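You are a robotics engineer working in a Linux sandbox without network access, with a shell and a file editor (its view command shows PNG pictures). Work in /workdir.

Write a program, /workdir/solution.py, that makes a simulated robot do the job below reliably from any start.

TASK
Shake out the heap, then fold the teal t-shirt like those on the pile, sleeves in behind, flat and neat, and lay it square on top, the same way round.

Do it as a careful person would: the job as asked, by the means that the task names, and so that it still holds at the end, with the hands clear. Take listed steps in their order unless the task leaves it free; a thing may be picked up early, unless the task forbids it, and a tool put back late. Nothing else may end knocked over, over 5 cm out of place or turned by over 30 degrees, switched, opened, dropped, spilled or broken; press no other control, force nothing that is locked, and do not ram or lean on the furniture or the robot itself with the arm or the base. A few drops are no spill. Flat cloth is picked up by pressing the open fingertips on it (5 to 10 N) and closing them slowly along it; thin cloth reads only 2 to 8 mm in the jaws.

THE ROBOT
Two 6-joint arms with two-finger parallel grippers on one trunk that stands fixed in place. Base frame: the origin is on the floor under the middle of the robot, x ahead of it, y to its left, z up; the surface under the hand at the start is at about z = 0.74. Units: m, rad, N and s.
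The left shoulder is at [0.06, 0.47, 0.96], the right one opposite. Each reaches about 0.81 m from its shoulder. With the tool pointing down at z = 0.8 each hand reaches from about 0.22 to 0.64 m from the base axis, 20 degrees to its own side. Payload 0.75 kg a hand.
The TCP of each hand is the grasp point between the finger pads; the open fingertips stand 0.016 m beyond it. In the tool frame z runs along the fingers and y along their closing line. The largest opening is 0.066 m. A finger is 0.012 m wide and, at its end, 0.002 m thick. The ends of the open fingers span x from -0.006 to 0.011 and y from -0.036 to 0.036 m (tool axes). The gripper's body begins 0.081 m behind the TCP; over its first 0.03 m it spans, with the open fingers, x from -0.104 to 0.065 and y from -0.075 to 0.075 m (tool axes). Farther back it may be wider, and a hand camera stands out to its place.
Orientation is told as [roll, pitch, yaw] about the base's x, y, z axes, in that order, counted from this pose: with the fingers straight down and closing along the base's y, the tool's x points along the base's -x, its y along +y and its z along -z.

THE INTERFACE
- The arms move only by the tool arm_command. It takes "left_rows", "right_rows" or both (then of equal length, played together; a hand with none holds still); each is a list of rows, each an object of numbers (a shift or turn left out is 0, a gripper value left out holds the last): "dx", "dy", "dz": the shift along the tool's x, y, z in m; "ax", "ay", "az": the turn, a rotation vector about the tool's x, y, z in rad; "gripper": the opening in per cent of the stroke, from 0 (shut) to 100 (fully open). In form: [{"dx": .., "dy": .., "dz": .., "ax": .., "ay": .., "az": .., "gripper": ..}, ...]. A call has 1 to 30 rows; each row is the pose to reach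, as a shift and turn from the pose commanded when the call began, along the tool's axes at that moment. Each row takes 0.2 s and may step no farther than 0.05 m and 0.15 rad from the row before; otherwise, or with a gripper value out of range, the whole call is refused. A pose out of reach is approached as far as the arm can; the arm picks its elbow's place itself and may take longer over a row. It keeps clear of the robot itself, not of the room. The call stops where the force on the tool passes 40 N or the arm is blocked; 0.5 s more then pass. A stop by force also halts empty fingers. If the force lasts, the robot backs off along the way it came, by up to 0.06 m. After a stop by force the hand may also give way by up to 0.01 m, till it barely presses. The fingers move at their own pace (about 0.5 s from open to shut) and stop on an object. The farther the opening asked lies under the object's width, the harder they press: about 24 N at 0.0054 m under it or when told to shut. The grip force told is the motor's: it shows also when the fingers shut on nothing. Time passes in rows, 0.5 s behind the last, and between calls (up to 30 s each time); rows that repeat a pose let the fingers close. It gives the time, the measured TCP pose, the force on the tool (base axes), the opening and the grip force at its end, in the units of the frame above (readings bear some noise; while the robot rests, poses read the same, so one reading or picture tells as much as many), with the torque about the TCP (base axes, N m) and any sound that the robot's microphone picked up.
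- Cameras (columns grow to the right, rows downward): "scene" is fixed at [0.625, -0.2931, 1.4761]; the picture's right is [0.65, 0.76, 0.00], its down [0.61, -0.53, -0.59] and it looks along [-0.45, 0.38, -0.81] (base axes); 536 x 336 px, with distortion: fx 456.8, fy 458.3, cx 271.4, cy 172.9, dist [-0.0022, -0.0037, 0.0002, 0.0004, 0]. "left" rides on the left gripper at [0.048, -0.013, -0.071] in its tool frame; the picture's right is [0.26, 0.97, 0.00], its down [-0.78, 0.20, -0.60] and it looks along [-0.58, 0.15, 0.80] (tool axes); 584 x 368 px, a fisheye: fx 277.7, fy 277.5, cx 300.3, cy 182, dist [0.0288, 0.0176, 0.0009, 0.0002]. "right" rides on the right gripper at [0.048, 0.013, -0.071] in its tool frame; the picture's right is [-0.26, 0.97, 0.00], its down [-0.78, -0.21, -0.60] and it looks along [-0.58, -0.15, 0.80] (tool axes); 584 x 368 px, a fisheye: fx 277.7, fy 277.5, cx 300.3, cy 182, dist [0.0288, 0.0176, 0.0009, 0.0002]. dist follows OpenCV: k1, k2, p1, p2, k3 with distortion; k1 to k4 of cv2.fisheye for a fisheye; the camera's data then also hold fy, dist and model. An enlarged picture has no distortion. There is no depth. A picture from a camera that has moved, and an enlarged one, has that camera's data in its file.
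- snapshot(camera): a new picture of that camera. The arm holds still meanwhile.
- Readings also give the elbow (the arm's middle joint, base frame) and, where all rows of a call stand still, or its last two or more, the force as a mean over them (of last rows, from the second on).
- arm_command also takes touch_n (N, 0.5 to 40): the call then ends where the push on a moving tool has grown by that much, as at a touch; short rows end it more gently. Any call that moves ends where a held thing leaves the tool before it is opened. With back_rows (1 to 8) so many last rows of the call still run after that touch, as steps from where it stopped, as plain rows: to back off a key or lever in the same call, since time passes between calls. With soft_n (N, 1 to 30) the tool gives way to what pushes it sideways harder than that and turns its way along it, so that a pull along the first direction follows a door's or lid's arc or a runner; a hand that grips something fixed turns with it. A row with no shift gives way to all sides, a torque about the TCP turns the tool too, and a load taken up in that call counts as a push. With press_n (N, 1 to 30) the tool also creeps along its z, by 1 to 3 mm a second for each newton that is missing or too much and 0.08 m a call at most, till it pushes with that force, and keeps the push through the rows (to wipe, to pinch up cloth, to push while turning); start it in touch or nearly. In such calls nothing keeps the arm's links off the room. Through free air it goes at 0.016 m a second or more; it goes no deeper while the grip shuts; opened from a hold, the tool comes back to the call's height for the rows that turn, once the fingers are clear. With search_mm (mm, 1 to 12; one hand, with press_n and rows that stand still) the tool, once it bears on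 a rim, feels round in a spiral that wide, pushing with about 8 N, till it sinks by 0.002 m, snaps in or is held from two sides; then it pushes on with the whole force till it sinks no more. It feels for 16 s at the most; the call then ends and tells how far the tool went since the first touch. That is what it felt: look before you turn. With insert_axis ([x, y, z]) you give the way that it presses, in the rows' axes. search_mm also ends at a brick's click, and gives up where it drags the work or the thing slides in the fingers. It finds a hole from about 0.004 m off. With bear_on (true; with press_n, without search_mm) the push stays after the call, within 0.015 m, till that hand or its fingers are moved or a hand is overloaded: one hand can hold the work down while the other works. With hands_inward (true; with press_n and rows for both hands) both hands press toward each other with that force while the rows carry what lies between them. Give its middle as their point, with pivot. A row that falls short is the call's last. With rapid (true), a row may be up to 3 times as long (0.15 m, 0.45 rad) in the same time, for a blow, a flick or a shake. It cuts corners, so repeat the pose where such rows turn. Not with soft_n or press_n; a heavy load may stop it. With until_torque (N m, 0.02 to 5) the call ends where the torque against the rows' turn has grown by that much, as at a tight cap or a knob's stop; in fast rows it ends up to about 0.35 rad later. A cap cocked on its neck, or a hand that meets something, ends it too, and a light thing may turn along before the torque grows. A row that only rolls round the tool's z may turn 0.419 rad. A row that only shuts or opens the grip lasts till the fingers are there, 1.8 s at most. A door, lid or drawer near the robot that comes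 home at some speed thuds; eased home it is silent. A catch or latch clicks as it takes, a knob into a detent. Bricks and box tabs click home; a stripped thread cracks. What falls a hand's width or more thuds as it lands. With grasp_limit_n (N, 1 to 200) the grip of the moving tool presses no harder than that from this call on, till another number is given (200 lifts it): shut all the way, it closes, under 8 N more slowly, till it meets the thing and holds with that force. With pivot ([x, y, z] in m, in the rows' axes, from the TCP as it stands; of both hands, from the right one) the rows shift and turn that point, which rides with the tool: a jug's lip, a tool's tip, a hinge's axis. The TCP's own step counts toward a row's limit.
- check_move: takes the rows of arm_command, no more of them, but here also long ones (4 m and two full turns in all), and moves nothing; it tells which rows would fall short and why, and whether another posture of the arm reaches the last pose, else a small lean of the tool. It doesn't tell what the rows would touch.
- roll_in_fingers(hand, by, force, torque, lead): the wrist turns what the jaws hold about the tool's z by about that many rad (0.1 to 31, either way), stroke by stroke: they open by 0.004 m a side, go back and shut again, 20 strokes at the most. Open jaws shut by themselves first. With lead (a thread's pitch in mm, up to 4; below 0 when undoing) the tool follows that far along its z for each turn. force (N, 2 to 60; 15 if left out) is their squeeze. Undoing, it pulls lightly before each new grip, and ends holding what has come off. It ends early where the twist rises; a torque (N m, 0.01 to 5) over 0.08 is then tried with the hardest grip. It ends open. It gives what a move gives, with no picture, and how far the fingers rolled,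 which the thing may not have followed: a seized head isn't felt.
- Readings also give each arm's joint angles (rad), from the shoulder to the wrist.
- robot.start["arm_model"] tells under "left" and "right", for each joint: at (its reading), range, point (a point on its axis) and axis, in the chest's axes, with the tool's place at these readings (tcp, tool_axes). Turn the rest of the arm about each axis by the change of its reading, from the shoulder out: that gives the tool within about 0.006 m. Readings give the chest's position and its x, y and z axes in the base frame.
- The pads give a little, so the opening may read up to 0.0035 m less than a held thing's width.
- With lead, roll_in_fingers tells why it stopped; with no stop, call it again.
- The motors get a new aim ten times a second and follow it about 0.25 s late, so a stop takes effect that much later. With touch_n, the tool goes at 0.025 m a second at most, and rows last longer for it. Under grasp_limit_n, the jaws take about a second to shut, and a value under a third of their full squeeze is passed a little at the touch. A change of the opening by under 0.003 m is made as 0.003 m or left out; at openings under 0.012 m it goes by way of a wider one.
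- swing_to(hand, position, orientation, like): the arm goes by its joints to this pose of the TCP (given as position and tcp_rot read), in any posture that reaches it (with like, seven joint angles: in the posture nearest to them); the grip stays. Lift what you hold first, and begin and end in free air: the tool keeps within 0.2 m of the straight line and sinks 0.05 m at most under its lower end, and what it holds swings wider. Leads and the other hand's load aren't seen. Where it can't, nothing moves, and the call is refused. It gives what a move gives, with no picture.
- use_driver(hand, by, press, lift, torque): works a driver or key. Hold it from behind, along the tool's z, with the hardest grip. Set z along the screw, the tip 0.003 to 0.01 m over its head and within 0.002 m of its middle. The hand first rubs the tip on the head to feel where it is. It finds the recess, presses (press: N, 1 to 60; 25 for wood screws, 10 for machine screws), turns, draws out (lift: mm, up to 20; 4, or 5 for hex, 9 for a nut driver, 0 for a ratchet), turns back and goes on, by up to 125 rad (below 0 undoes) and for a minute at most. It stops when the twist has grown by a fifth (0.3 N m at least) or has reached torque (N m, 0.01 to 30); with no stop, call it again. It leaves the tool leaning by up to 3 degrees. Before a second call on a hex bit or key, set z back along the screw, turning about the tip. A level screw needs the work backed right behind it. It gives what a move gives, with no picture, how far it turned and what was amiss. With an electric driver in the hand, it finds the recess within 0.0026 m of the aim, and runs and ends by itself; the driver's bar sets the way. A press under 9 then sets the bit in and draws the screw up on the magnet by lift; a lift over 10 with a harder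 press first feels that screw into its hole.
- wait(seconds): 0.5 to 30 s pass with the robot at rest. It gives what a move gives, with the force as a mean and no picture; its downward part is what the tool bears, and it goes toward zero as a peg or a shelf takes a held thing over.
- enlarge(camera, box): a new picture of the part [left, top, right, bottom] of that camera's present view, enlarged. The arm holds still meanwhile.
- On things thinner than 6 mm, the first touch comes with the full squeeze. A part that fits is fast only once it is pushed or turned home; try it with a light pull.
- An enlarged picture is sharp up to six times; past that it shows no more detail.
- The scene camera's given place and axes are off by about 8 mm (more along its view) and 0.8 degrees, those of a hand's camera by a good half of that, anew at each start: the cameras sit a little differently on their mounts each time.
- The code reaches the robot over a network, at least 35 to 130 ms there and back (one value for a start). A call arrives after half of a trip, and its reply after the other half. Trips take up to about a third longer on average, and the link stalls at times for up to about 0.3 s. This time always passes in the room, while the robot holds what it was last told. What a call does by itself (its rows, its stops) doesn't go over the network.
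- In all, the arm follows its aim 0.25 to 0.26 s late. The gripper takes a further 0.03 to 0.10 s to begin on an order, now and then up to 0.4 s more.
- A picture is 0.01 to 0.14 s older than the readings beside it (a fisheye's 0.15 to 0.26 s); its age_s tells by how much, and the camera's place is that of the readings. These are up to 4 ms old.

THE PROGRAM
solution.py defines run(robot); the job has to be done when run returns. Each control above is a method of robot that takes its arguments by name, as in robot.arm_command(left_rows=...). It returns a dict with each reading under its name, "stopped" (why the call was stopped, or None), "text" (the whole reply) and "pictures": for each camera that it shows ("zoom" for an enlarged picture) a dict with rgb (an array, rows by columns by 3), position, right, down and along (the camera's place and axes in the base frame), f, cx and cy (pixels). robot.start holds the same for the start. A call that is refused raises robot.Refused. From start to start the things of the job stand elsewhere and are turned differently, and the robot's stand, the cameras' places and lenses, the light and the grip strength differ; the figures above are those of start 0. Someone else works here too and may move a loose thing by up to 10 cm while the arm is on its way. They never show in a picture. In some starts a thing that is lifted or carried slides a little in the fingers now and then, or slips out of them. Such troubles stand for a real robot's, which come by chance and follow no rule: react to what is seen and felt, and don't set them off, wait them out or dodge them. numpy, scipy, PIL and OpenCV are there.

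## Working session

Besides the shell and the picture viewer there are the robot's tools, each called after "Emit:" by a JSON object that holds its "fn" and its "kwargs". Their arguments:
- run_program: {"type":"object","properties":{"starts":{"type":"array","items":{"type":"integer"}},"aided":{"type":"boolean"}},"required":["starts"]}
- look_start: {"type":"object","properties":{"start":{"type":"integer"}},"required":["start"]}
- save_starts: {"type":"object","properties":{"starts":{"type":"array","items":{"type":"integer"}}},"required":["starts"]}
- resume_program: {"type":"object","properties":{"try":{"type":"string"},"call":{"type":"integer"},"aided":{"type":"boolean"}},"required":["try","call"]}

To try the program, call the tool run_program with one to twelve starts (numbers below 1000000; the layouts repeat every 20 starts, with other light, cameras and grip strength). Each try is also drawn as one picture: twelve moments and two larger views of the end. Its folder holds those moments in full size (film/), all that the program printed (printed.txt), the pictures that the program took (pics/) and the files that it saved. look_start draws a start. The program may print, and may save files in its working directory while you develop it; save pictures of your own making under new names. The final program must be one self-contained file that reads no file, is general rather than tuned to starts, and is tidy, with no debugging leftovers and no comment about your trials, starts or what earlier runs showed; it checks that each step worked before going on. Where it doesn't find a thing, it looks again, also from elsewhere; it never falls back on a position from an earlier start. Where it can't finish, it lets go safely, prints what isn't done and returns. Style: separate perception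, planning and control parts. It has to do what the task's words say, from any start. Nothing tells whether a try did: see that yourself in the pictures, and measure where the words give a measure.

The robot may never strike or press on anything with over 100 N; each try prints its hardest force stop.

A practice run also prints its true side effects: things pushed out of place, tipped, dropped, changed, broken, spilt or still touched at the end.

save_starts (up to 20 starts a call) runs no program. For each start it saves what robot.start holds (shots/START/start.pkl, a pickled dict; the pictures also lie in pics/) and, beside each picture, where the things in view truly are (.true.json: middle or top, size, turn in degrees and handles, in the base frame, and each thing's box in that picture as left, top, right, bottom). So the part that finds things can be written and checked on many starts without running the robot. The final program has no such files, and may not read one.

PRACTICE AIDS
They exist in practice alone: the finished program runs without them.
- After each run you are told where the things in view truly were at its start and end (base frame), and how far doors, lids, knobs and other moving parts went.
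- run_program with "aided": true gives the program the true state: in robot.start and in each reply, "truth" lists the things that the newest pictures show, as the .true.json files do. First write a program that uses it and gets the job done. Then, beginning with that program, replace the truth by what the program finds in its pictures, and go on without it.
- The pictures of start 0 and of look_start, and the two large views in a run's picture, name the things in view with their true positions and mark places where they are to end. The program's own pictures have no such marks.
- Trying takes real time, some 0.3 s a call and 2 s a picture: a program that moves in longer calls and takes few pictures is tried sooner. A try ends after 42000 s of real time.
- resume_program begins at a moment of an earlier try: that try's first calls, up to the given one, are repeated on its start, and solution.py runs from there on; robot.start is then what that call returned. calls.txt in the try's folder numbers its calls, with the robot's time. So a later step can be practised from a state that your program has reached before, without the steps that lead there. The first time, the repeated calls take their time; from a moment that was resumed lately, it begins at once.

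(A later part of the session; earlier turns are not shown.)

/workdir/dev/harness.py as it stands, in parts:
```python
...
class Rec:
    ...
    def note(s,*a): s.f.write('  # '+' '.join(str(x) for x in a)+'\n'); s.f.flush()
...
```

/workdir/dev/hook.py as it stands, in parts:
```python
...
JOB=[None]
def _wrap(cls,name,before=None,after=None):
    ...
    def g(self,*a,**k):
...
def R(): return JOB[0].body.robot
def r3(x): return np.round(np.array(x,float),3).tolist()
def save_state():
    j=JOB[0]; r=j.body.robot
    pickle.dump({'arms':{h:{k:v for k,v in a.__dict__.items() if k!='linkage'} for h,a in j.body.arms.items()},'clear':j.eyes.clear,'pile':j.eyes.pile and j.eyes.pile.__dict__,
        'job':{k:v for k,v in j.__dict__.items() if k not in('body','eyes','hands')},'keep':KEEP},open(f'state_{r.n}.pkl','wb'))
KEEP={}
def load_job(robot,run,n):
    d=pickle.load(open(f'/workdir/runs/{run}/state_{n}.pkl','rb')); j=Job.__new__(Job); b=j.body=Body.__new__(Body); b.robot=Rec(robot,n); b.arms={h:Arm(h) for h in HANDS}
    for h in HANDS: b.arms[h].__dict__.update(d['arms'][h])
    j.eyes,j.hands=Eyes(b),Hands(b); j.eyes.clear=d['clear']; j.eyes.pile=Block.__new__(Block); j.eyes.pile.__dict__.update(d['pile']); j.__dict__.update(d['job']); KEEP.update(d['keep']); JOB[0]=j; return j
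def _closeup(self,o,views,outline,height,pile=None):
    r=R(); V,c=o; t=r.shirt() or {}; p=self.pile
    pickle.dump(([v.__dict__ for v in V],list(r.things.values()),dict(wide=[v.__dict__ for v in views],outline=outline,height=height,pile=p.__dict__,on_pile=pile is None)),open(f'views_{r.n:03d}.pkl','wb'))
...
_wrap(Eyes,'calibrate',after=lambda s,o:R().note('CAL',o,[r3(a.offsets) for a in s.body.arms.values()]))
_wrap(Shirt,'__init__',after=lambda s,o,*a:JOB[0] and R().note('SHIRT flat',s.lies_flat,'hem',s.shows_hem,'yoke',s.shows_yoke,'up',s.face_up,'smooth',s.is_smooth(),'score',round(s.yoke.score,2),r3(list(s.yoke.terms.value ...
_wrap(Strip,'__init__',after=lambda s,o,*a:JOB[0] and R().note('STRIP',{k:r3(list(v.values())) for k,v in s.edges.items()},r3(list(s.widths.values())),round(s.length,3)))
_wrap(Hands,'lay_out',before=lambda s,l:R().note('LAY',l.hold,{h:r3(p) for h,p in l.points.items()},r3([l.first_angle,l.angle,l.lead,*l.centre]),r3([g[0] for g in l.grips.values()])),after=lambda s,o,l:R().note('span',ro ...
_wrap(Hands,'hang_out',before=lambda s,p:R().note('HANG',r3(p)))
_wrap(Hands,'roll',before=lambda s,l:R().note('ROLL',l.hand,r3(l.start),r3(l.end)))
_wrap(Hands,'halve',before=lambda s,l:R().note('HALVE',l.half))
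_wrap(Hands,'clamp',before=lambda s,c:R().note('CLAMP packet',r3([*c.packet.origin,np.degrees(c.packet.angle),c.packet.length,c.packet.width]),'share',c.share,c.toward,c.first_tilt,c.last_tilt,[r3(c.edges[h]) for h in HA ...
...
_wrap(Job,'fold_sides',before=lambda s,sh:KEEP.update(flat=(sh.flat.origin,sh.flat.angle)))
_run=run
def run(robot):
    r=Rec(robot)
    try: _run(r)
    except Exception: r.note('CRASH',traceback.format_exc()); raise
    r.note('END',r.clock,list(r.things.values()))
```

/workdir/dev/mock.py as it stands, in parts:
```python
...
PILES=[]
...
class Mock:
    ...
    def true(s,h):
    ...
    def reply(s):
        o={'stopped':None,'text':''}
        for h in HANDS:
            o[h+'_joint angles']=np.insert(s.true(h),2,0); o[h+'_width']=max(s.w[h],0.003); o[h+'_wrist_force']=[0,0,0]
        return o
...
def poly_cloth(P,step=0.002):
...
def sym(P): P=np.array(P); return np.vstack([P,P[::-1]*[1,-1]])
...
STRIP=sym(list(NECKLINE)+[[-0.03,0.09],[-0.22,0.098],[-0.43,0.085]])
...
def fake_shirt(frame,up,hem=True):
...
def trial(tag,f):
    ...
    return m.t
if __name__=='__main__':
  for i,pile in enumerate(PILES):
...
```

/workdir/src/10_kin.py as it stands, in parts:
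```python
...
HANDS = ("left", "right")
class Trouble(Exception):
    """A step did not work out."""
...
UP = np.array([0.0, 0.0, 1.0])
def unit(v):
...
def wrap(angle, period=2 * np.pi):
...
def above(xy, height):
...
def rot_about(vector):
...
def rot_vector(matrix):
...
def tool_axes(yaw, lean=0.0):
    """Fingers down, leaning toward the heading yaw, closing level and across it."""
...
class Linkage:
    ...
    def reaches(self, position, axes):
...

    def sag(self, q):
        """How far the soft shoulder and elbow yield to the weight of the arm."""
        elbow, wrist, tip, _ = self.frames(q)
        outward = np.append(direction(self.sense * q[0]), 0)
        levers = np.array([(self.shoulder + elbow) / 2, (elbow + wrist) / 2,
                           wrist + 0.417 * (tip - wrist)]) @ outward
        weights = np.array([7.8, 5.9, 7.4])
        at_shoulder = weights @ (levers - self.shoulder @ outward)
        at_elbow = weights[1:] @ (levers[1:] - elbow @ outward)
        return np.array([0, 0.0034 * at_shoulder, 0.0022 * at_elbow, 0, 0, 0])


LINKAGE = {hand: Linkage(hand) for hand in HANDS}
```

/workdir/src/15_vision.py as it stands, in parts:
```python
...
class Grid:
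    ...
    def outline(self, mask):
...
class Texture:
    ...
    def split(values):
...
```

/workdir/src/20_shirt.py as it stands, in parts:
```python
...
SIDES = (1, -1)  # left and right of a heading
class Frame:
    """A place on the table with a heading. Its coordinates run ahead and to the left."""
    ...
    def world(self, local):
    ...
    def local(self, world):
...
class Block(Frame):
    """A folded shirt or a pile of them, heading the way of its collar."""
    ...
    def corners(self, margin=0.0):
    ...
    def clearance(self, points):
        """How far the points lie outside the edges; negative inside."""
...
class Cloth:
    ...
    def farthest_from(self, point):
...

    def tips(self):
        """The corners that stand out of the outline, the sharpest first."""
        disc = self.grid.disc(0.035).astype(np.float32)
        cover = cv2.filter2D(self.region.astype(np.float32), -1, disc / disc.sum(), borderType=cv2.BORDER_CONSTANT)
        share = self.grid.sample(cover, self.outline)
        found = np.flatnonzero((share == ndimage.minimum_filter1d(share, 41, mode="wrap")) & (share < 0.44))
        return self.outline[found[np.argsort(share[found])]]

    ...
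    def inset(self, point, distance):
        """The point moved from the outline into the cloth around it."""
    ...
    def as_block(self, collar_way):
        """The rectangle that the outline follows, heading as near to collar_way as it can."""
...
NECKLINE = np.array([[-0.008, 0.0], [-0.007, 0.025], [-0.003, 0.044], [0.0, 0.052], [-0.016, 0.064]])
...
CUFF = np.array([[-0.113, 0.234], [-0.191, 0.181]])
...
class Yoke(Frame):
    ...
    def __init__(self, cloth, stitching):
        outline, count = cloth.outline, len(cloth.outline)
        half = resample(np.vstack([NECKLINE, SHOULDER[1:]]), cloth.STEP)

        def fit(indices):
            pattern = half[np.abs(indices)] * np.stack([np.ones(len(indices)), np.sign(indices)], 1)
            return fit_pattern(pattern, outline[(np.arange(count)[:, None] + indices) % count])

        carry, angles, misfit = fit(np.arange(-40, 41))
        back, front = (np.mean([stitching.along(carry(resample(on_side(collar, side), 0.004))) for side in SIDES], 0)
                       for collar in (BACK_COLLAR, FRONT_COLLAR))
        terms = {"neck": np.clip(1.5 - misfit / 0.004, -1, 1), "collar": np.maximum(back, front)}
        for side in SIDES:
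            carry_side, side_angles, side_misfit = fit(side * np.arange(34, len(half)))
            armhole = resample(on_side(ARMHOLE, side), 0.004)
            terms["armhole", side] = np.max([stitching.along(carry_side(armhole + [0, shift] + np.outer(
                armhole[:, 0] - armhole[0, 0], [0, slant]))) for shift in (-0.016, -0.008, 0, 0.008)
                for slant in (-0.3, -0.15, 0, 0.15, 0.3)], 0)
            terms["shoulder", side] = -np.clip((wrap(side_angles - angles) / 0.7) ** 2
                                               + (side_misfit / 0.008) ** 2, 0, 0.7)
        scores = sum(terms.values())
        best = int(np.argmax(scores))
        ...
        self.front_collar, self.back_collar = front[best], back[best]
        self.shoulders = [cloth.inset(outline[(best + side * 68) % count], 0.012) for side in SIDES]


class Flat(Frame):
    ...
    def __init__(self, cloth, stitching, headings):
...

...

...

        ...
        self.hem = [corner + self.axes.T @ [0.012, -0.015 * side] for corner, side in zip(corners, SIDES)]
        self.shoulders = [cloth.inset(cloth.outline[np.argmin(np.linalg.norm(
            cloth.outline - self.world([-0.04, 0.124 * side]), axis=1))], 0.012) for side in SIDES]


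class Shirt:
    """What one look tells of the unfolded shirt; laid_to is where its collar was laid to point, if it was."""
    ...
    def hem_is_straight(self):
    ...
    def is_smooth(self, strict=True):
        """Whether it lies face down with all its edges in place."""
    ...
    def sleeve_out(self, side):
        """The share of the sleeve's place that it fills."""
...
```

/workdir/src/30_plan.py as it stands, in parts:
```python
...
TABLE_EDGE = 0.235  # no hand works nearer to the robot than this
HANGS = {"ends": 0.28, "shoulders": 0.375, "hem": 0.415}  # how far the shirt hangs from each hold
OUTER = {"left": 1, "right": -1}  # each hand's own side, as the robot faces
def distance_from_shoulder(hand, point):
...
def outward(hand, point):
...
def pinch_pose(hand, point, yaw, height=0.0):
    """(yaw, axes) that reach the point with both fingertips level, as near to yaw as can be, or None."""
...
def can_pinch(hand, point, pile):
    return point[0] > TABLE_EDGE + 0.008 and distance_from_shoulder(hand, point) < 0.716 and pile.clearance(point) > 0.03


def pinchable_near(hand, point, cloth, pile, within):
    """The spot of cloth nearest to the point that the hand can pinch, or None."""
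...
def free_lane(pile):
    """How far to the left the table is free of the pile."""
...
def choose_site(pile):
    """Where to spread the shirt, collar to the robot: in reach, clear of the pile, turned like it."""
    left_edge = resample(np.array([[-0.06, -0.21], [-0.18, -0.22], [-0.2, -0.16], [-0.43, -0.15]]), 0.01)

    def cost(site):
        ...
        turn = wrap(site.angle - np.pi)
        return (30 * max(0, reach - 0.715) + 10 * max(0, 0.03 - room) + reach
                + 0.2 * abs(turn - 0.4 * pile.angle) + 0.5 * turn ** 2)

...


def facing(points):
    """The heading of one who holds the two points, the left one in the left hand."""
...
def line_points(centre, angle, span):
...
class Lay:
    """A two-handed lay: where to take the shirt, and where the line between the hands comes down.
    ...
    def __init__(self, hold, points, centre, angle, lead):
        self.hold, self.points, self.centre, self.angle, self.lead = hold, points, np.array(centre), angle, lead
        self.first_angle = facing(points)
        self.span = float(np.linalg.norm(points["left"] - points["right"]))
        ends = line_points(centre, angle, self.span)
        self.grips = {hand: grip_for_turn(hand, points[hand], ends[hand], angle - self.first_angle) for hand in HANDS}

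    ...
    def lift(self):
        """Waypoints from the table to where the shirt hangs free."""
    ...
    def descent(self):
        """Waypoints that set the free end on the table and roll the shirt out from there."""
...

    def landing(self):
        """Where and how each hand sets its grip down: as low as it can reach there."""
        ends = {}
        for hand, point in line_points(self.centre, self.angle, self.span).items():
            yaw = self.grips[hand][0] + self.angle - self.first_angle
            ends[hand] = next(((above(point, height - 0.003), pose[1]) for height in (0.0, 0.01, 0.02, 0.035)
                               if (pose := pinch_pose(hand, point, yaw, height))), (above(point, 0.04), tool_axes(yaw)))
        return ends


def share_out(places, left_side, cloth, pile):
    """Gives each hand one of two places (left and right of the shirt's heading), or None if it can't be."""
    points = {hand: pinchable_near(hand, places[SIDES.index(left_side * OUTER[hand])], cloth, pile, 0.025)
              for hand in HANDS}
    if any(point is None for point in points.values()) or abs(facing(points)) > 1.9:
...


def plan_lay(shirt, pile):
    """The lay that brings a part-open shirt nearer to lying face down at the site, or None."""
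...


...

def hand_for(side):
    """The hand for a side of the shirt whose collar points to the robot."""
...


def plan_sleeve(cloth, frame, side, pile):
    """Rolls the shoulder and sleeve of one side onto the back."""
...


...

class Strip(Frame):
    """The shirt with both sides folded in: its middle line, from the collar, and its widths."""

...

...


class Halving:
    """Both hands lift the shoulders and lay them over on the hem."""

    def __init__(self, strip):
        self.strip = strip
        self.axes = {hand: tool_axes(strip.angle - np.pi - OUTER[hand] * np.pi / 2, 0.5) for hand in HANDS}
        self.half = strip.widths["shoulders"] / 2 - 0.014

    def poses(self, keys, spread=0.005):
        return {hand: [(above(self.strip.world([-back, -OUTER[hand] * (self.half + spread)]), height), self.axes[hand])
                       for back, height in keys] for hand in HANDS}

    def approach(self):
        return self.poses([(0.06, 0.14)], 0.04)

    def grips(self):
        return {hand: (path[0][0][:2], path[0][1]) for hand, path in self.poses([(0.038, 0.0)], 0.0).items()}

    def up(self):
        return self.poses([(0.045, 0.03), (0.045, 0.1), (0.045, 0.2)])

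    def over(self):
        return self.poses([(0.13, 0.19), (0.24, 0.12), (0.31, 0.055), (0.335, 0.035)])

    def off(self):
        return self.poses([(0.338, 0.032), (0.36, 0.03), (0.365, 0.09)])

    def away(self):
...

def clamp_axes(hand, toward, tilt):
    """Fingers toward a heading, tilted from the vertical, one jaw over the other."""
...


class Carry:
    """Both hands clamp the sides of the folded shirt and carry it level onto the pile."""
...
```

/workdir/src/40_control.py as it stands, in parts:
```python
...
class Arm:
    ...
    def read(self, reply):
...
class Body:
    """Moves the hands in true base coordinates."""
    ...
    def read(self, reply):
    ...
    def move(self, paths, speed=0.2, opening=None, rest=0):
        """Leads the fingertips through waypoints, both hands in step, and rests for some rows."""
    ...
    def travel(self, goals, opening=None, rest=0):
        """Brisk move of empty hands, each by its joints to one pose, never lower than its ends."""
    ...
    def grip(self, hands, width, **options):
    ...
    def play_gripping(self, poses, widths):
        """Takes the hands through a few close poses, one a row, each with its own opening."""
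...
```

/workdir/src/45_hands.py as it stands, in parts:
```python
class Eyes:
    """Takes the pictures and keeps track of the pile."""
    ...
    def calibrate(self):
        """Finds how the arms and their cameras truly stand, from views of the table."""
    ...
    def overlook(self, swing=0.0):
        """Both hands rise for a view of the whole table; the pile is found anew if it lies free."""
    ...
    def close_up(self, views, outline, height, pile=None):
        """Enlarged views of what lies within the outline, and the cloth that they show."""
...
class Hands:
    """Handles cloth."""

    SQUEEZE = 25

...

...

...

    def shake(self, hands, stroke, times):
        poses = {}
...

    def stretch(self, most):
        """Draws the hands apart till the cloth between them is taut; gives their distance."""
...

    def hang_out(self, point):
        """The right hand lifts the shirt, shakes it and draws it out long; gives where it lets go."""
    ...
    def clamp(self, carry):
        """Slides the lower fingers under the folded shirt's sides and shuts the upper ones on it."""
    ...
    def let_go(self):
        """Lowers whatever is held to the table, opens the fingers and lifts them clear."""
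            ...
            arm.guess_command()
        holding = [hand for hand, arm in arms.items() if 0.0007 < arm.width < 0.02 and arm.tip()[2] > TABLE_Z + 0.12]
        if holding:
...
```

View /workdir/m.png

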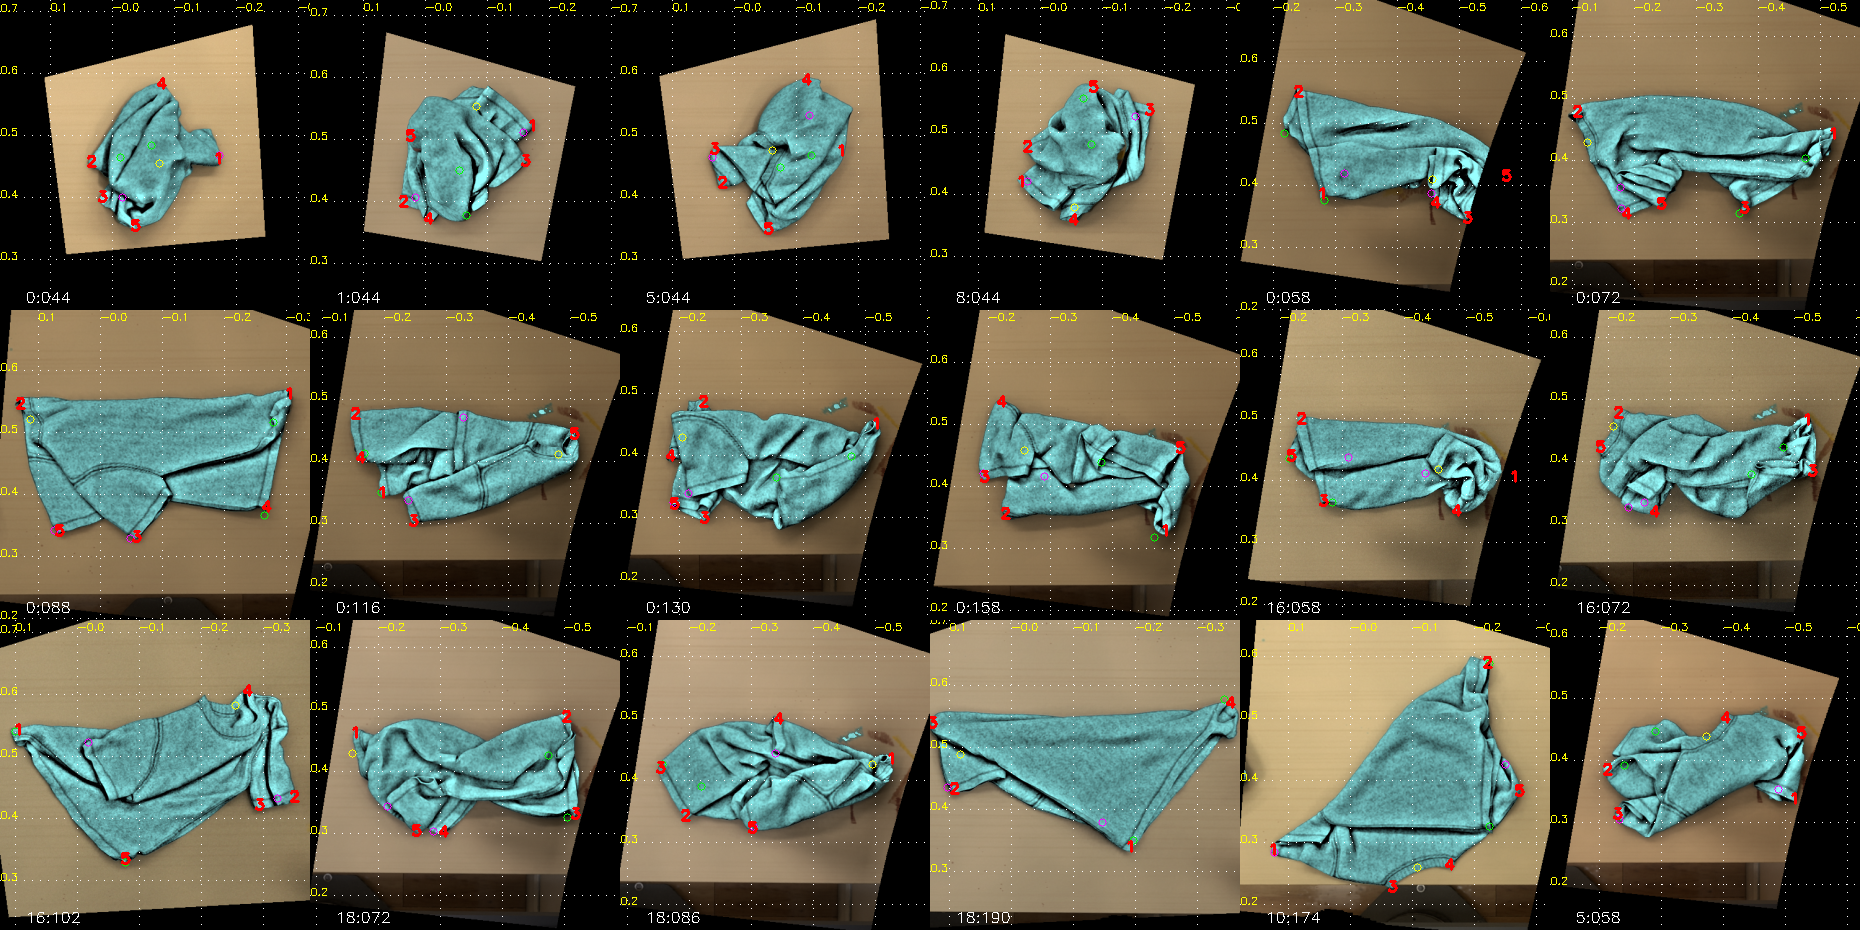

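```bash
cd /workdir; python3 - <<'EOF'
p='src/20_shirt.py'; s=open(p).read()
s=s.replace('''    def tips(self):''','''    def edge_grip(self, point):
        """A place to pinch just inside the outline, where it passes nearest to the point."""
        return self.inset(self.outline[np.argmin(np.linalg.norm(self.outline - point, axis=1))], 0.013)

    def tips(self):''')
s=s.replace('''[cloth.inset(cloth.outline[np.argmin(np.linalg.norm(
            cloth.outline - self.world([-0.04, 0.124 * side]), axis=1))], 0.012) for side in SIDES]''','''[cloth.edge_grip(self.world([-0.04, 0.124 * side])) for side in SIDES]''')
s=s.replace("cloth.inset(outline[(best + side * 68) % count], 0.012)","cloth.edge_grip(outline[(best + side * 68) % count])")
open(p,'w').write(s)

p='src/30_plan.py'; s=open(p).read()
s=s.replace('HANGS = {"ends": 0.28,','HANGS = {"ends": 0.29,')
s=s.replace('''    return point[0] > TABLE_EDGE + 0.008 and distance_from_shoulder(hand, point) < 0.716 and pile.clearance(point) > 0.03''',
'''    return (point[0] > TABLE_EDGE + 0.008 and distance_from_shoulder(hand, point) < 0.716
            and pile.clearance(point) > 0.024)''')
s=s.replace("[[-0.06, -0.21], [-0.18, -0.22], [-0.2, -0.16], [-0.43, -0.15]]","[[-0.06, -0.18], [-0.113, -0.234], [-0.19, -0.19], [-0.2, -0.16], [-0.43, -0.15]]")
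s=s.replace("max(0, 0.03 - room)","max(0, 0.028 - room)")
s=s.replace('''        self.first_angle = facing(points)
''','''        self.first_angle = facing(points)
        self.collar = None if hold == "ends" else angle + (0 if (hold, lead) == ("shoulders", 1) else np.pi)
''')
a=s.index('    def landing(self):'); b=s.index('def share_out')
s=s[:a]+'''    def landing(self):
        """Where and how each hand sets its grip down."""
        ends = {}
        for hand, point in line_points(self.centre, self.angle, self.span).items():
            yaw = self.grips[hand][0] + self.angle - self.first_angle
            ends[hand] = point, (pinch_pose(hand, point, yaw) or (yaw, tool_axes(yaw)))[1]
        return ends

    def left_at(self):
        """Where the grips come to lie, left and right of the way that the hands came down."""
        return [line_points(self.centre, self.angle, self.span)[hand] for hand in HANDS[::self.lead]]


'''+s[b:]
a=s.index('def plan_lay'); b=s.index('def hand_for')
s=s[:a]+'''def plan_lay(shirt, pile, last):
    """The lay after the last one that brings the shirt nearer to lying face down at the site, or None."""
    site, cloth, held = choose_site(pile), shirt.cloth, last and last.hold
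    angle = wrap(site.angle - np.pi)
    proper = 1 if shirt.face_up else -1  # the side that the left hand holds to lay it out as wanted
    if shirt.hem_is_straight() if held == "hem" else shirt.shows_hem:
        points = share_out(shirt.flat.hem, proper, cloth, pile)
        if points and abs(facing(points)) < 1.2:
            return Lay("hem", points, site.world([-0.415, 0]), angle, 1)
    if not (shirt.lies_flat or (shirt.shows_yoke and held != "shoulders")):
        return None
    if shirt.shows_yoke:
        shoulders = shirt.yoke.shoulders
    else:
        shoulders = [cloth.edge_grip(point) for point in last.left_at()] if held == "shoulders" else shirt.flat.shoulders
    forward, backward = (site.world([-0.4, 0]), angle, 1), (site.world([-0.05, 0]), angle, -1)
    if points := share_out(shoulders, proper, cloth, pile):
        return Lay("shoulders", points, *(forward if shirt.face_up else backward))
    if points := share_out(shoulders, -proper, cloth, pile):
        if facing(points) < -1.1:
            return Lay("shoulders", points, *(backward if shirt.face_up else forward))
        return Lay("shoulders", points, (0.4, min(free_lane(pile) - 0.05, 0.04)), 1.5, 1)  # to change hands there
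    return None


def plan_diagonal(cloth, head, pile):
    """The lay by both ends of a shirt that was drawn out long from its head, or None if it is too short."""
    tail = cloth.farthest_from(head)
    head = cloth.farthest_from(tail)
    points = {hand: pinchable_near(hand, cloth.edge_grip(end), cloth, pile, 0.025)
              for hand, end in zip(HANDS, (tail, head))}
    if np.linalg.norm(tail - head) < 0.38 or any(point is None for point in points.values()):
        return None
    return Lay("ends", points, (0.55, free_lane(pile) - 0.24), 0.0, 1)


def plan_hang(cloth, held, pile):
    """Up to three tips to hang the shirt from, the best first: sharp ones, away from where it was held."""
    tips = list(cloth.tips())
    if len(held) == 1:
        far = np.linalg.norm(cloth.farthest_from(held[0]) - held[0])
        tips.sort(key=lambda tip: np.linalg.norm(tip - held[0]) < far - 0.03)
    tips.sort(key=lambda tip: any(np.linalg.norm(tip - point) < 0.08 for point in held))
    return [point for point in map(cloth.edge_grip, tips) if can_pinch("right", point, pile)][:3]


class Stroke:
    """One hand pinches the cloth, leads it through (point, height) waypoints and combs it as it lets go."""

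    def __init__(self, hand, start, yaw, waypoints, comb):
        self.hand, self.start, self.waypoints, self.comb = hand, start, waypoints, comb
        self.end, self.last = waypoints[-1]
        first = pinch_pose(hand, start, wrap(yaw, np.pi))
        final = first and pinch_pose(hand, self.end, first[0], self.last + 0.01)
        self.axes = final and (first[1], final[1])

    def over(self):
        turn, length = rot_vector(self.axes[0].T @ self.axes[1]), np.linalg.norm(self.end - self.start)
        return [(above(point, height), self.axes[0] @ rot_about(turn * np.linalg.norm(point - self.start) / length))
                for point, height in self.waypoints]

    def off(self):
        way = unit(self.end - self.start)
        return [(above(self.end + way * run, height), self.axes[1]) for run, height in (
            (0.003, self.last - 0.002), (self.comb + 0.005, self.last - 0.003), (self.comb + 0.01, 0.08))]


def low_arc(start, end, top, last):
    """Waypoints that roll an edge over, low above the cloth."""
    length = np.linalg.norm(end - start)
    return [(start + unit(end - start) * run, height) for run, height in (
        (0.007, 0.02), (min(0.03, 0.25 * length), 0.9 * top), (min(0.065, 0.5 * length), top),
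        (length - min(0.04, 0.25 * length), 0.75 * top), (length - 0.005, last))]


'''+s[b:]
a=s.index('def plan_sleeve'); b=s.index('class Strip')
s=s[:a]+'''VARIANT = {"trail_at": 0.122, "trail_top": 0.115, "trail_to": 0.025, "flank_first": True, "cuff": 0.42}


def cuff_grip(cloth, frame, side, pile, slant=0.36):
    """Where to pinch the outermost corner of a sleeve, or None."""
    ahead = frame.local(cloth.outline)[:, 0]
    tips = cloth.outline[(ahead > -0.17) & (ahead < -0.05)]
    tip = tips[np.argmax(frame.local(tips) @ [slant, side])]
    return pinchable_near(hand_for(side), cloth.edge_grip(tip), cloth, pile, 0.03)


def plan_trail(cloth, frame, side, pile):
    """Lifts a shoulder till its sleeve hangs free and brings it down inward: the sleeve trails out straight."""
    at = VARIANT["trail_at"]
    start = pinchable_near(hand_for(side), cloth.edge_grip(frame.world([-0.04 - 0.5 * (at - 0.122), at * side])), cloth, pile, 0.02)
    if start is None:
        return None
    top, to = VARIANT["trail_top"], VARIANT["trail_to"]
    path = [(-0.06, at - 0.008, 0.03), (-0.09, at - 0.005, top), (-0.075, 0.35 * at + 0.65 * to, 0.55 * top), (-0.06, to, 0.025)]
    return Stroke(hand_for(side), start, frame.angle,
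                  [(frame.world([ahead, left * side]), height) for ahead, left, height in path], 0.0)


def plan_pull(cloth, frame, side, pile):
    """Draws a trailed sleeve out to its place by the cuff."""
    start, end = cuff_grip(cloth, frame, side, pile), frame.world([-0.113, 0.22 * side])
    return start is not None and Stroke(hand_for(side), start, frame.angle, low_arc(start, end, 0.035, 0.008), 0.005)


def plan_sleeve(cloth, frame, side, pile):
    """Rolls the shoulder and sleeve of one side onto the back."""
    start = cuff_grip(cloth, frame, side, pile)
    if start is None:
        return None
    ahead, left = frame.local(start)
    end = frame.world([ahead, side * (pile.width + 0.034) - left])
    return Stroke(hand_for(side), start, frame.angle, low_arc(start, end, 0.05, 0.02), 0.025)


def plan_flank(cloth, frame, side, pile):
    """Rolls the lower flank of one side onto the back, as near to the hem as the hand reaches."""
    for ahead in np.arange(-0.385, -0.3, 0.005):
        left = cloth.edges(frame, ahead - 0.005, ahead + 0.005)[side] - 0.008 * side
        start, end = frame.world([ahead, left]), frame.world([ahead, side * (pile.width + 0.014) - left])
        stroke = Stroke(hand_for(side), start, frame.angle, low_arc(start, end, 0.04, 0.015), 0.006)
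        if stroke.axes and distance_from_shoulder(stroke.hand, end) < 0.716:
            return stroke
    return None


'''+s[b:]
s=s.replace('''    def __init__(self, strip):
        self.strip = strip
        self.axes = {hand: tool_axes(strip.angle - np.pi - OUTER[hand] * np.pi / 2, 0.5) for hand in HANDS}
        self.half = strip.widths["shoulders"] / 2 - 0.014

    def poses(self, keys, spread=0.005):
        return {hand: [(above(self.strip.world([-back, -OUTER[hand] * (self.half + spread)]), height), self.axes[hand])
                       for back, height in keys] for hand in HANDS}

    def approach(self):
        return self.poses([(0.06, 0.14)], 0.04)

    def grips(self):
        return {hand: (path[0][0][:2], path[0][1]) for hand, path in self.poses([(0.038, 0.0)], 0.0).items()}

    def up(self):
        return self.poses([(0.045, 0.03), (0.045, 0.1), (0.045, 0.2)])

    def over(self):
        return self.poses([(0.13, 0.19), (0.24, 0.12), (0.31, 0.055), (0.335, 0.035)])

    def off(self):
        return self.poses([(0.338, 0.032), (0.36, 0.03), (0.365, 0.09)])
''','''    def __init__(self, cloth, strip):
        self.strip = strip
        edges, turn = cloth.edges(strip, -0.06, -0.04), wrap(strip.angle - np.pi)
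        self.half = {hand: abs(edges[-OUTER[hand]]) - 0.014 for hand in HANDS}
        # The wrists lean away from each other, and from the robot's own body.
        self.axes = {hand: tool_axes(-OUTER[hand] * (np.pi / 2 + max(0.2, -OUTER[hand] * turn)), 0.5) for hand in HANDS}

    def poses(self, keys, spread=0.005):
        return {hand: [(above(self.strip.world([-back, -OUTER[hand] * (self.half[hand] + spread)]), height),
                        self.axes[hand]) for back, height in keys] for hand in HANDS}

    def approach(self):
        return self.poses([(0.08, 0.14)], 0.04)

    def grips(self):
        return {hand: (path[0][0][:2], path[0][1]) for hand, path in self.poses([(0.042, 0.0)], 0.0).items()}

    def up(self):
        return self.poses([(0.048, 0.03), (0.05, 0.1), (0.055, 0.2)])

    def over(self):
        return self.poses([(0.14, 0.19), (0.25, 0.12), (0.32, 0.055), (0.345, 0.035)])

    def off(self):
        return self.poses([(0.348, 0.032), (0.37, 0.03), (0.375, 0.09)])
''')
open(p,'w').write(s)

p='src/45_hands.py'; s=open(p).read()
a=s.index('    SQUEEZE = 25'); b=s.index('    def shake')
s=s[:a]+'''    SQUEEZE, PRESS = 25, 8.0  # N
    OPENING, EMPTY, THIN = 0.033, 0.0007, 0.0052  # jaw widths: before a pinch, on nothing, on one tip of the shirt

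    def __init__(self, body):
        self.body = body

    def empty(self, hands):
        return [hand for hand in hands if self.body.arms[hand].width < self.EMPTY]

    def check_held(self, hands):
        if self.empty(hands):
            raise Trouble("the cloth is not in the fingers")

    def touch_down(self, grips, thickness):
        """Lowers the fingertips at their (point, axes) till each bears on the cloth with some newtons."""
        gives = {hand: LINKAGE[hand].give(point) for hand, (point, _) in grips.items()}
        heights = {hand: thickness - 5 * give for hand, give in gives.items()}
        for _ in range(4):
            self.body.move({hand: [(above(grips[hand][0], height), grips[hand][1])] for hand, height in heights.items()}, 0.15)
            missing = {hand: self.PRESS - self.body.arms[hand].force[2] for hand in heights}
            heights = {hand: height - min(0.001 + missing[hand] * gives[hand], 0.009)
                       for hand, height in heights.items() if missing[hand] > 3.5}
            if not heights:
                return

    def pinch(self, grips, middle, thickness=0.003):
        """Presses the open fingertips on the cloth and shuts them slowly; a hand that misses tries nearer the middle."""
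        for _ in range(3):
            self.body.travel({hand: (above(point, 0.06), axes) for hand, (point, axes) in grips.items()},
                             {hand: self.OPENING for hand in grips})
            self.touch_down(grips, thickness)
            self.body.grip(grips, 0.0, grasp_limit_n=self.SQUEEZE)
            grips = {hand: (grips[hand][0] + 0.007 * unit(middle - grips[hand][0]), grips[hand][1])
                     for hand in self.empty(grips)}
            if not grips:
                return
        raise Trouble("the cloth could not be pinched")

    def open_on_table(self, hands):
        """Undoes a pinch: the fingertips open along the table and smooth out the pleat."""
        poses = {hand: self.body.arms[hand].goal for hand in hands}
        self.body.play_gripping({hand: [(tip - 0.0011 * UP * (row % 2), axes) for row in range(1, 5)]
                                 for hand, (tip, axes) in poses.items()}, np.linspace(0.01, self.OPENING + 0.003, 4))
        self.body.move({hand: [(above(tip, 0.08), axes)] for hand, (tip, axes) in poses.items()})

    def set_down(self, grips):
        self.touch_down(grips, 0.002)
        self.open_on_table(grips)

'''+s[b:]
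a=s.index('    def hang_out'); b=s.index('    def clamp')
s=s[:a]+'''    def take_tip(self, points, middle):
        """The right hand pinches the first of the points where the cloth is thin, else the last."""
        for point in points:
            self.pinch({"right": (point, pinch_pose("right", point, outward("right", point))[1])}, middle, 0.005)
            if self.body.arms["right"].width < self.THIN or point is points[-1]:
                return
            self.open_on_table(["right"])

    def hang_out(self):
        """The right hand lifts what it holds, shakes it and draws it out long; gives where it lets go."""
        def pose(x, y, height):
            return above((x, y), height), tool_axes(outward("right", (x, y)))

        start, end = self.body.arms["right"].goal[0][:2], np.array([0.42, -0.505])
        self.body.move({"right": [pose(*(start + [0.42, -0.1]) / 2, 0.3), pose(0.42, -0.1, 0.66)]}, 0.4)
        self.shake(["right"], 0.1, 2)
        self.check_held(["right"])
        self.body.move({"right": [pose(0.42, 0.0, 0.56), pose(0.42, -0.28, 0.23), pose(0.42, -0.5, 0.025)]}, 0.3)
        self.set_down({"right": (end, pose(*end, 0)[1])})
        return end

    def take(self, lay, middle):
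        self.pinch({hand: (point, lay.grips[hand][1]) for hand, point in lay.points.items()}, middle)

    def lay_out(self, lay):
        """Both hands lift what they hold, stretch and shake it and lay it out."""
        def follow(waypoints, speed, rest=0):
            self.body.move({hand: [poses[hand] for poses in waypoints] for hand in HANDS}, speed, rest=rest)

        lay.span = min(lay.span, 0.42 if lay.hold == "ends" else 0.23)
        follow(lay.lift(), 0.35, rest=1)
        lay.span = self.stretch(0.14 if lay.hold == "ends" else 0.08) - 0.005
        self.shake(HANDS, 0.07, 1 if lay.hold == "hem" else 2)
        follow(lay.descent(), 0.3)
        self.check_held(HANDS)
        self.set_down(lay.landing())

    def stroke(self, stroke, middle):
        if not (stroke and stroke.axes):
            raise Trouble("a side of the shirt is out of reach")
        hand = stroke.hand
        self.pinch({hand: (stroke.start, stroke.axes[0])}, middle)
        self.body.move({hand: stroke.over()}, 0.15, rest=1)
        self.check_held([hand])
        self.body.move({hand: stroke.off()}, 0.08, {hand: 0.025})
        self.body.travel({hand: (above((0.4, 0.3 * OUTER[hand]), 0.21), tool_axes(0.0))})

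    def halve(self, halving, middle):
        self.body.travel({hand: path[0] for hand, path in halving.approach().items()})
        self.pinch(halving.grips(), middle, 0.011)
        self.body.move(halving.up(), 0.15, rest=1)
        self.body.move(halving.over(), 0.15, rest=1)
        self.check_held(HANDS)
        self.body.move(halving.off(), 0.08, {hand: 0.025 for hand in HANDS})
        self.body.travel({hand: path[0] for hand, path in halving.away().items()})

'''+s[b:]
s=s.replace("if 0.0007 < arm.width < 0.02 and","if self.EMPTY < arm.width < 0.02 and")
open(p,'w').write(s)

p='src/10_kin.py'; s=open(p).read()
s=s.replace('''    def sag(self, q):''','''    def give(self, point):
        """How far the fingertips at this point of the table yield to each newton from below."""
        return 0.0042 * float(np.sum((point - self.shoulder[:2]) ** 2))

    def sag(self, q):''')
open(p,'w').write(s)
EOF
cat > src/50_job.py <<'EOF'


# ======================================================================================
# The job
# ======================================================================================

class Job:
    def __init__(self, robot):
        self.body = Body(robot)
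        self.eyes, self.hands = Eyes(self.body), Hands(self.body)
        self.held = []  # where the hands last let the shirt go
        self.hangs = 0  # how often in a row it hung from one hand
        self.lays = []  # the holds of the two-handed lays tried since then
        self.last = None  # the lay that left the shirt as it lies

    def hang(self, cloth):
        points = plan_hang(cloth, self.held, self.eyes.pile)
        self.held, self.lays, self.last = [], [], None
        if not points:
            raise Trouble("the shirt is out of reach")
        self.hands.take_tip(points, cloth.centre)
        self.held = [self.hands.hang_out()]
        self.hangs += 1

    def lay(self, lay, cloth):
        self.lays.append(lay.hold)
        self.hands.take(lay, cloth.centre)
        self.held, self.hangs, self.last = [], 0, None
        self.hands.lay_out(lay)
        self.held, self.last = lay.left_at(), lay

    def open_further(self, shirt):
        """One more lay or shake, as the way the shirt lies allows."""
        lay = None
        if (self.hangs or self.lays) and len(self.lays) < 9:
            lay = plan_lay(shirt, self.eyes.pile, self.last)
            if lay is None and self.hangs >= 2 and len(self.held) == 1:
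                lay = plan_diagonal(shirt.cloth, self.held[0], self.eyes.pile)
        if lay and all(lay.grips.values()):
            self.lay(lay, shirt.cloth)
        else:
            self.hang(shirt.cloth)

    def look(self):
        return Shirt(*self.eyes.look(), self.last and self.last.collar)

    def spread(self):
        """Shakes the shirt out and lays it face down, collar to the robot; gives the look at it."""
        for _ in range(30):
            shirt = self.look()
            if self.last and self.last.hold == "hem" and shirt.is_smooth(strict=self.lays.count("hem") < 2):
                return shirt
            try:
                self.open_further(shirt)
            except Trouble:
                self.hands.let_go()
        raise Trouble("the shirt does not lie flat")

    def work_sides(self, plan, cloth, frame, sides=SIDES):
        for side in sides:
            self.hands.stroke(plan(cloth, frame, side, self.eyes.pile), cloth.centre)

    def straighten_sleeves(self, shirt):
        """Draws out the sleeves that lie curled up; gives a new look at the shirt."""
        for _ in range(2):
            curled = [side for side in SIDES if shirt.sleeve_out(side) < 0.8]
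            if not curled:
                break
            self.work_sides(plan_trail, shirt.cloth, shirt.flat, curled)
            self.work_sides(plan_pull, self.eyes.look(0.006)[1], shirt.flat, curled)
            shirt = self.look()
        return shirt

    def fold_sides(self, shirt):
        """Folds the flanks and the sleeves onto the back; gives the cloth and the strip that it forms."""
        cloth = shirt.cloth
        for plan in (plan_flank, plan_sleeve) if VARIANT["flank_first"] else (plan_sleeve, plan_flank):
            self.work_sides(plan, cloth, shirt.flat)
            cloth = self.eyes.look(0.008)[1]
        return cloth, Strip(cloth, shirt.flat)

    def fold_in_half(self, cloth, strip):
        self.hands.halve(Halving(cloth, strip), cloth.centre)
        cloth = self.eyes.look(0.02)[1]
        return cloth, cloth.as_block(-strip.axes[0])

    def stack(self, cloth, packet):
        carry = Carry(cloth, packet, self.eyes.pile)
        self.hands.clamp(carry)
        self.hands.carry(carry)
        pile = self.eyes.pile
        views = self.eyes.overlook()
        self.eyes.close_up(views, pile.corners(0.04), pile.height + 0.02)

    def do(self):
        self.eyes.calibrate()
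        self.stack(*self.fold_in_half(*self.fold_sides(self.straighten_sleeves(self.spread()))))


def run(robot):
    job = Job(robot)
    try:
        job.do()
    except Trouble as trouble:
        job.hands.let_go()
        print(f"Not done: {trouble}.")
EOF
python3 - <<'EOF'
p='/workdir/dev/hook.py'; s=open(p).read()
s=s.replace("""_wrap(Hands,'lay_out',before=lambda s,l:R().note('LAY',l.hold,{h:r3(p) for h,p in l.points.items()},r3([l.first_angle,l.angle,l.lead,*l.centre]),r3([g[0] for g in l.grips.values()])),after""","""_wrap(Hands,'take',before=lambda s,l,m:R().note('LAY',l.hold,{h:r3(p) for h,p in l.points.items()},r3([l.first_angle,l.angle,l.lead,*l.centre]),r3([g[0] for g in l.grips.values()])))
_wrap(Hands,'lay_out',after""")
s=s.replace("_wrap(Hands,'hang_out',before=lambda s,p:","_wrap(Hands,'take_tip',before=lambda s,p,m:")
s=s.replace("_wrap(Hands,'roll',before=lambda s,l:R().note('ROLL',l.hand,r3(l.start),r3(l.end)))","_wrap(Hands,'stroke',before=lambda s,l,m:l and R().note('STROKE',l.hand,r3(l.start),r3(l.end),max(h for _,h in l.waypoints)))")
s=s.replace("before=lambda s,l:R().note('HALVE'","before=lambda s,l,m:R().note('HALVE'")
s=s.replace("'smooth',s.is_smooth(),","'smooth',s.is_smooth(),'sleeves',r3([s.sleeve_out(k) for k in SIDES]),")
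s=s.replace("""_run=run
def run(robot):
    r=Rec(robot)
""","""class OutOfTime(Exception): pass
LIMIT=[55*60]
def _limit(s,*a):
    if time.time()-R().t0>LIMIT[0]: raise OutOfTime()
_wrap(Job,'open_further',before=_limit)
def vary(n): pass
_run=run
def run(robot):
    r=Rec(robot); vary(int(os.getcwd().split('start')[-1].split('_')[0]))
""").replace("    except Exception: r.note","    except OutOfTime: r.note('OUT OF TIME')\n    except Exception: r.note")
s=s.replace("'job':{k:v for k,v in j.__dict__.items() if k not in('body','eyes','hands')}","'job':{k:(v.__dict__ if k=='last' and v else v) for k,v in j.__dict__.items() if k not in('body','eyes','hands')}")
s=s.replace("KEEP.update(d['keep']); JOB[0]=j; return j","KEEP.update(d['keep']); JOB[0]=j\n    if j.__dict__.get('last'): l=Lay.__new__(Lay); l.__dict__.update(j.last); j.last=l\n    return j")
open(p,'w').write(s)
p='/workdir/dev/mock.py'; s=open(p).read()
a=s.index("if __name__=='__main__':")
s=s[:a]+'''FLAT=sym(list(NECKLINE)+[[-0.046,0.132],*CUFF,[-0.181,0.15],[-0.43,0.14]])
TRAILED=sym(list(NECKLINE)+[[-0.03,0.07],[-0.06,0.08],[-0.09,0.135],[-0.17,0.11],[-0.3,0.145],[-0.43,0.14]])
if __name__=='__main__':
  for i,pile in enumerate(PILES):
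    t0=time.time(); site=choose_site(pile); sh=fake_shirt(Frame(site.origin-[0.005,0],site.angle),False); T=0; m=sh.cloth.centre
    for plan in (plan_trail,plan_pull,plan_sleeve,plan_flank):
        for side in SIDES:
            r=plan(poly_cloth(sh.flat.world(TRAILED)) if plan is plan_pull else sh.cloth,sh.flat,side,pile)
            if not(r and r.axes): print('   NONE',plan.__name__,side); continue
            T+=trial(plan.__name__,lambda H:H.stroke(r,m))
    v=sh.flat.local(r.start)[0]
    sc=poly_cloth(site.world(STRIP)); st=Strip(sc,site); T+=trial('halve',lambda H:H.halve(Halving(sc,st),m))
    pk=Block(site.world([-0.26,0]),site.angle-np.pi,0.22,0.185); c=Carry(poly_cloth(pk.corners()),pk,pile); T+=trial('carry',lambda H:(H.clamp(c),H.carry(c)))
    l=plan_lay(sh,pile,None); T+=trial('hem',lambda H:(H.take(l,m),H.lay_out(l)))
    print(i,pile.origin,round(np.degrees(pile.angle)),'site',site.origin,round(np.degrees(wrap(site.angle-np.pi))),'room',round(pile.clearance(sh.cloth.outline).min(),3),'flank',round(v,3),l.hold,'left',round((1-c.share)*np.linalg.norm(pile.origin-pk.origin),3),c.edges['right'],round(c.toward['right'],2),c.last_tilt['right'],c.first_tilt['left'],round(T),round(time.time()-t0,1))
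'''
s=s.replace("o[h+'_wrist_force']=[0,0,0]","o[h+'_wrist_force']=[0,0,max(0,(0.742-LINKAGE[h].forward(s.true(h))[0][2])/LINKAGE[h].give(s.cmd[h][0][:2]))]")
open(p,'w').write(s)
EOF
python3 dev/mock.py 2>&1 | cut -c1-200
```

```text
0 [0.407 0.291] 15 site [ 0.244 -0.1  ] 10 room 0.033 flank -0.385 hem left -0.0 [-0.03  -0.093] 1.05 1.0 0.78 146 1.5
1 [0.45  0.252] 8 site [ 0.247 -0.12 ] 14 room 0.037 flank -0.385 hem left -0.0 [-0.015 -0.093] 1.2 0.9 0.66 146 1.6
2 [0.475 0.264] -17 site [ 0.24  -0.065] 6 room 0.038 flank -0.385 hem left -0.0 [-0.015 -0.093] 1.5 1.0 0.66 145 1.5
3 [0.47  0.241] 25 site [ 0.248 -0.125] 15 room 0.037 flank -0.385 hem left -0.0 [-0.045 -0.094] 0.9 0.9 0.66 145 1.5
4 [0.428 0.276] 19 site [ 0.246 -0.11 ] 13 room 0.034 flank -0.385 hem left -0.0 [-0.03  -0.092] 0.9 1.0 0.78 146 1.5
5 [0.471 0.277] -4 site [ 0.24  -0.065] 6 room 0.032 flank -0.385 hem left -0.0 [-0.045 -0.093] 1.35 1.0 0.66 145 1.5
6 [0.465 0.288] -3 site [ 0.24 -0.06] 6 room 0.033 flank -0.385 hem left -0.0 [-0.06  -0.093] 1.35 1.0 0.66 145 1.5
7 [0.418 0.252] -11 site [ 0.244 -0.1  ] 10 room 0.033 flank -0.385 hem left -0.0 [-0.015 -0.093] 1.5 0.8 0.66 146 1.5
8 [0.433 0.272] -14 site [ 0.24  -0.065] 6 room 0.029 flank -0.385 hem left -0.0 [-0.015 -0.093] 1.5 0.8 0.66 145 1.5
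9 [0.388 0.261] 5 site [ 0.246 -0.115] 13 room 0.027 flank -0.385 hem left -0.0 [-0.015 -0.093] 1.5 0.8 0.66 145 1.6
10 [0.45  0.281] 31 site [ 0.246 -0.1  ] 13 room 0.036 flank -0.385 hem left 0.013 [-0.06  -0.093] 0.9 1.0 0.66 149 1.5
11 [0.412 0.29 ] 13 site [ 0.244 -0.095] 10 room 0.03 flank -0.385 hem left -0.0 [-0.03  -0.093] 1.05 1.0 0.78 146 1.5
12 [0.442 0.287] -4 site [ 0.24  -0.065] 6 room 0.03 flank -0.385 hem left -0.0 [-0.03  -0.093] 1.35 1.0 0.66 145 1.5
13 [0.425 0.279] -15 site [ 0.24 -0.06] 6 room 0.031 flank -0.385 hem left -0.0 [-0.015 -0.093] 1.5 0.9 0.66 145 1.5
14 [0.407 0.251] 8 site [ 0.248 -0.13 ] 15 room 0.03 flank -0.385 hem left -0.0 [-0.015 -0.093] 1.5 0.9 0.66 146 1.6
15 [0.469 0.253] -16 site [ 0.244 -0.1  ] 10 room 0.037 flank -0.385 hem left -0.0 [-0.015 -0.093] 1.5 0.9 0.66 146 1.5
16 [0.422 0.276] -22 site [ 0.239 -0.055] 5 room 0.031 flank -0.385 hem left -0.0 [-0.015 -0.093] 1.5 0.8 0.66 145 1.5
17 [0.473 0.298] -9 site [ 0.237 -0.035] 2 room 0.03 flank -0.385 hem left 0.026 [-0.03  -0.092] 1.35 1.0 0.66 148 1.5
18 [0.45  0.282] 25 site [ 0.244 -0.095] 10 room 0.035 flank -0.385 hem left -0.0 [-0.06  -0.094] 0.9 1.0 0.66 146 1.5
19 [0.471 0.303] 0 site [ 0.238 -0.045] 3 room 0.033 flank -0.385 hem left 0.033 [-0.03  -0.093] 1.2 1.0 0.78 148 1.4
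```

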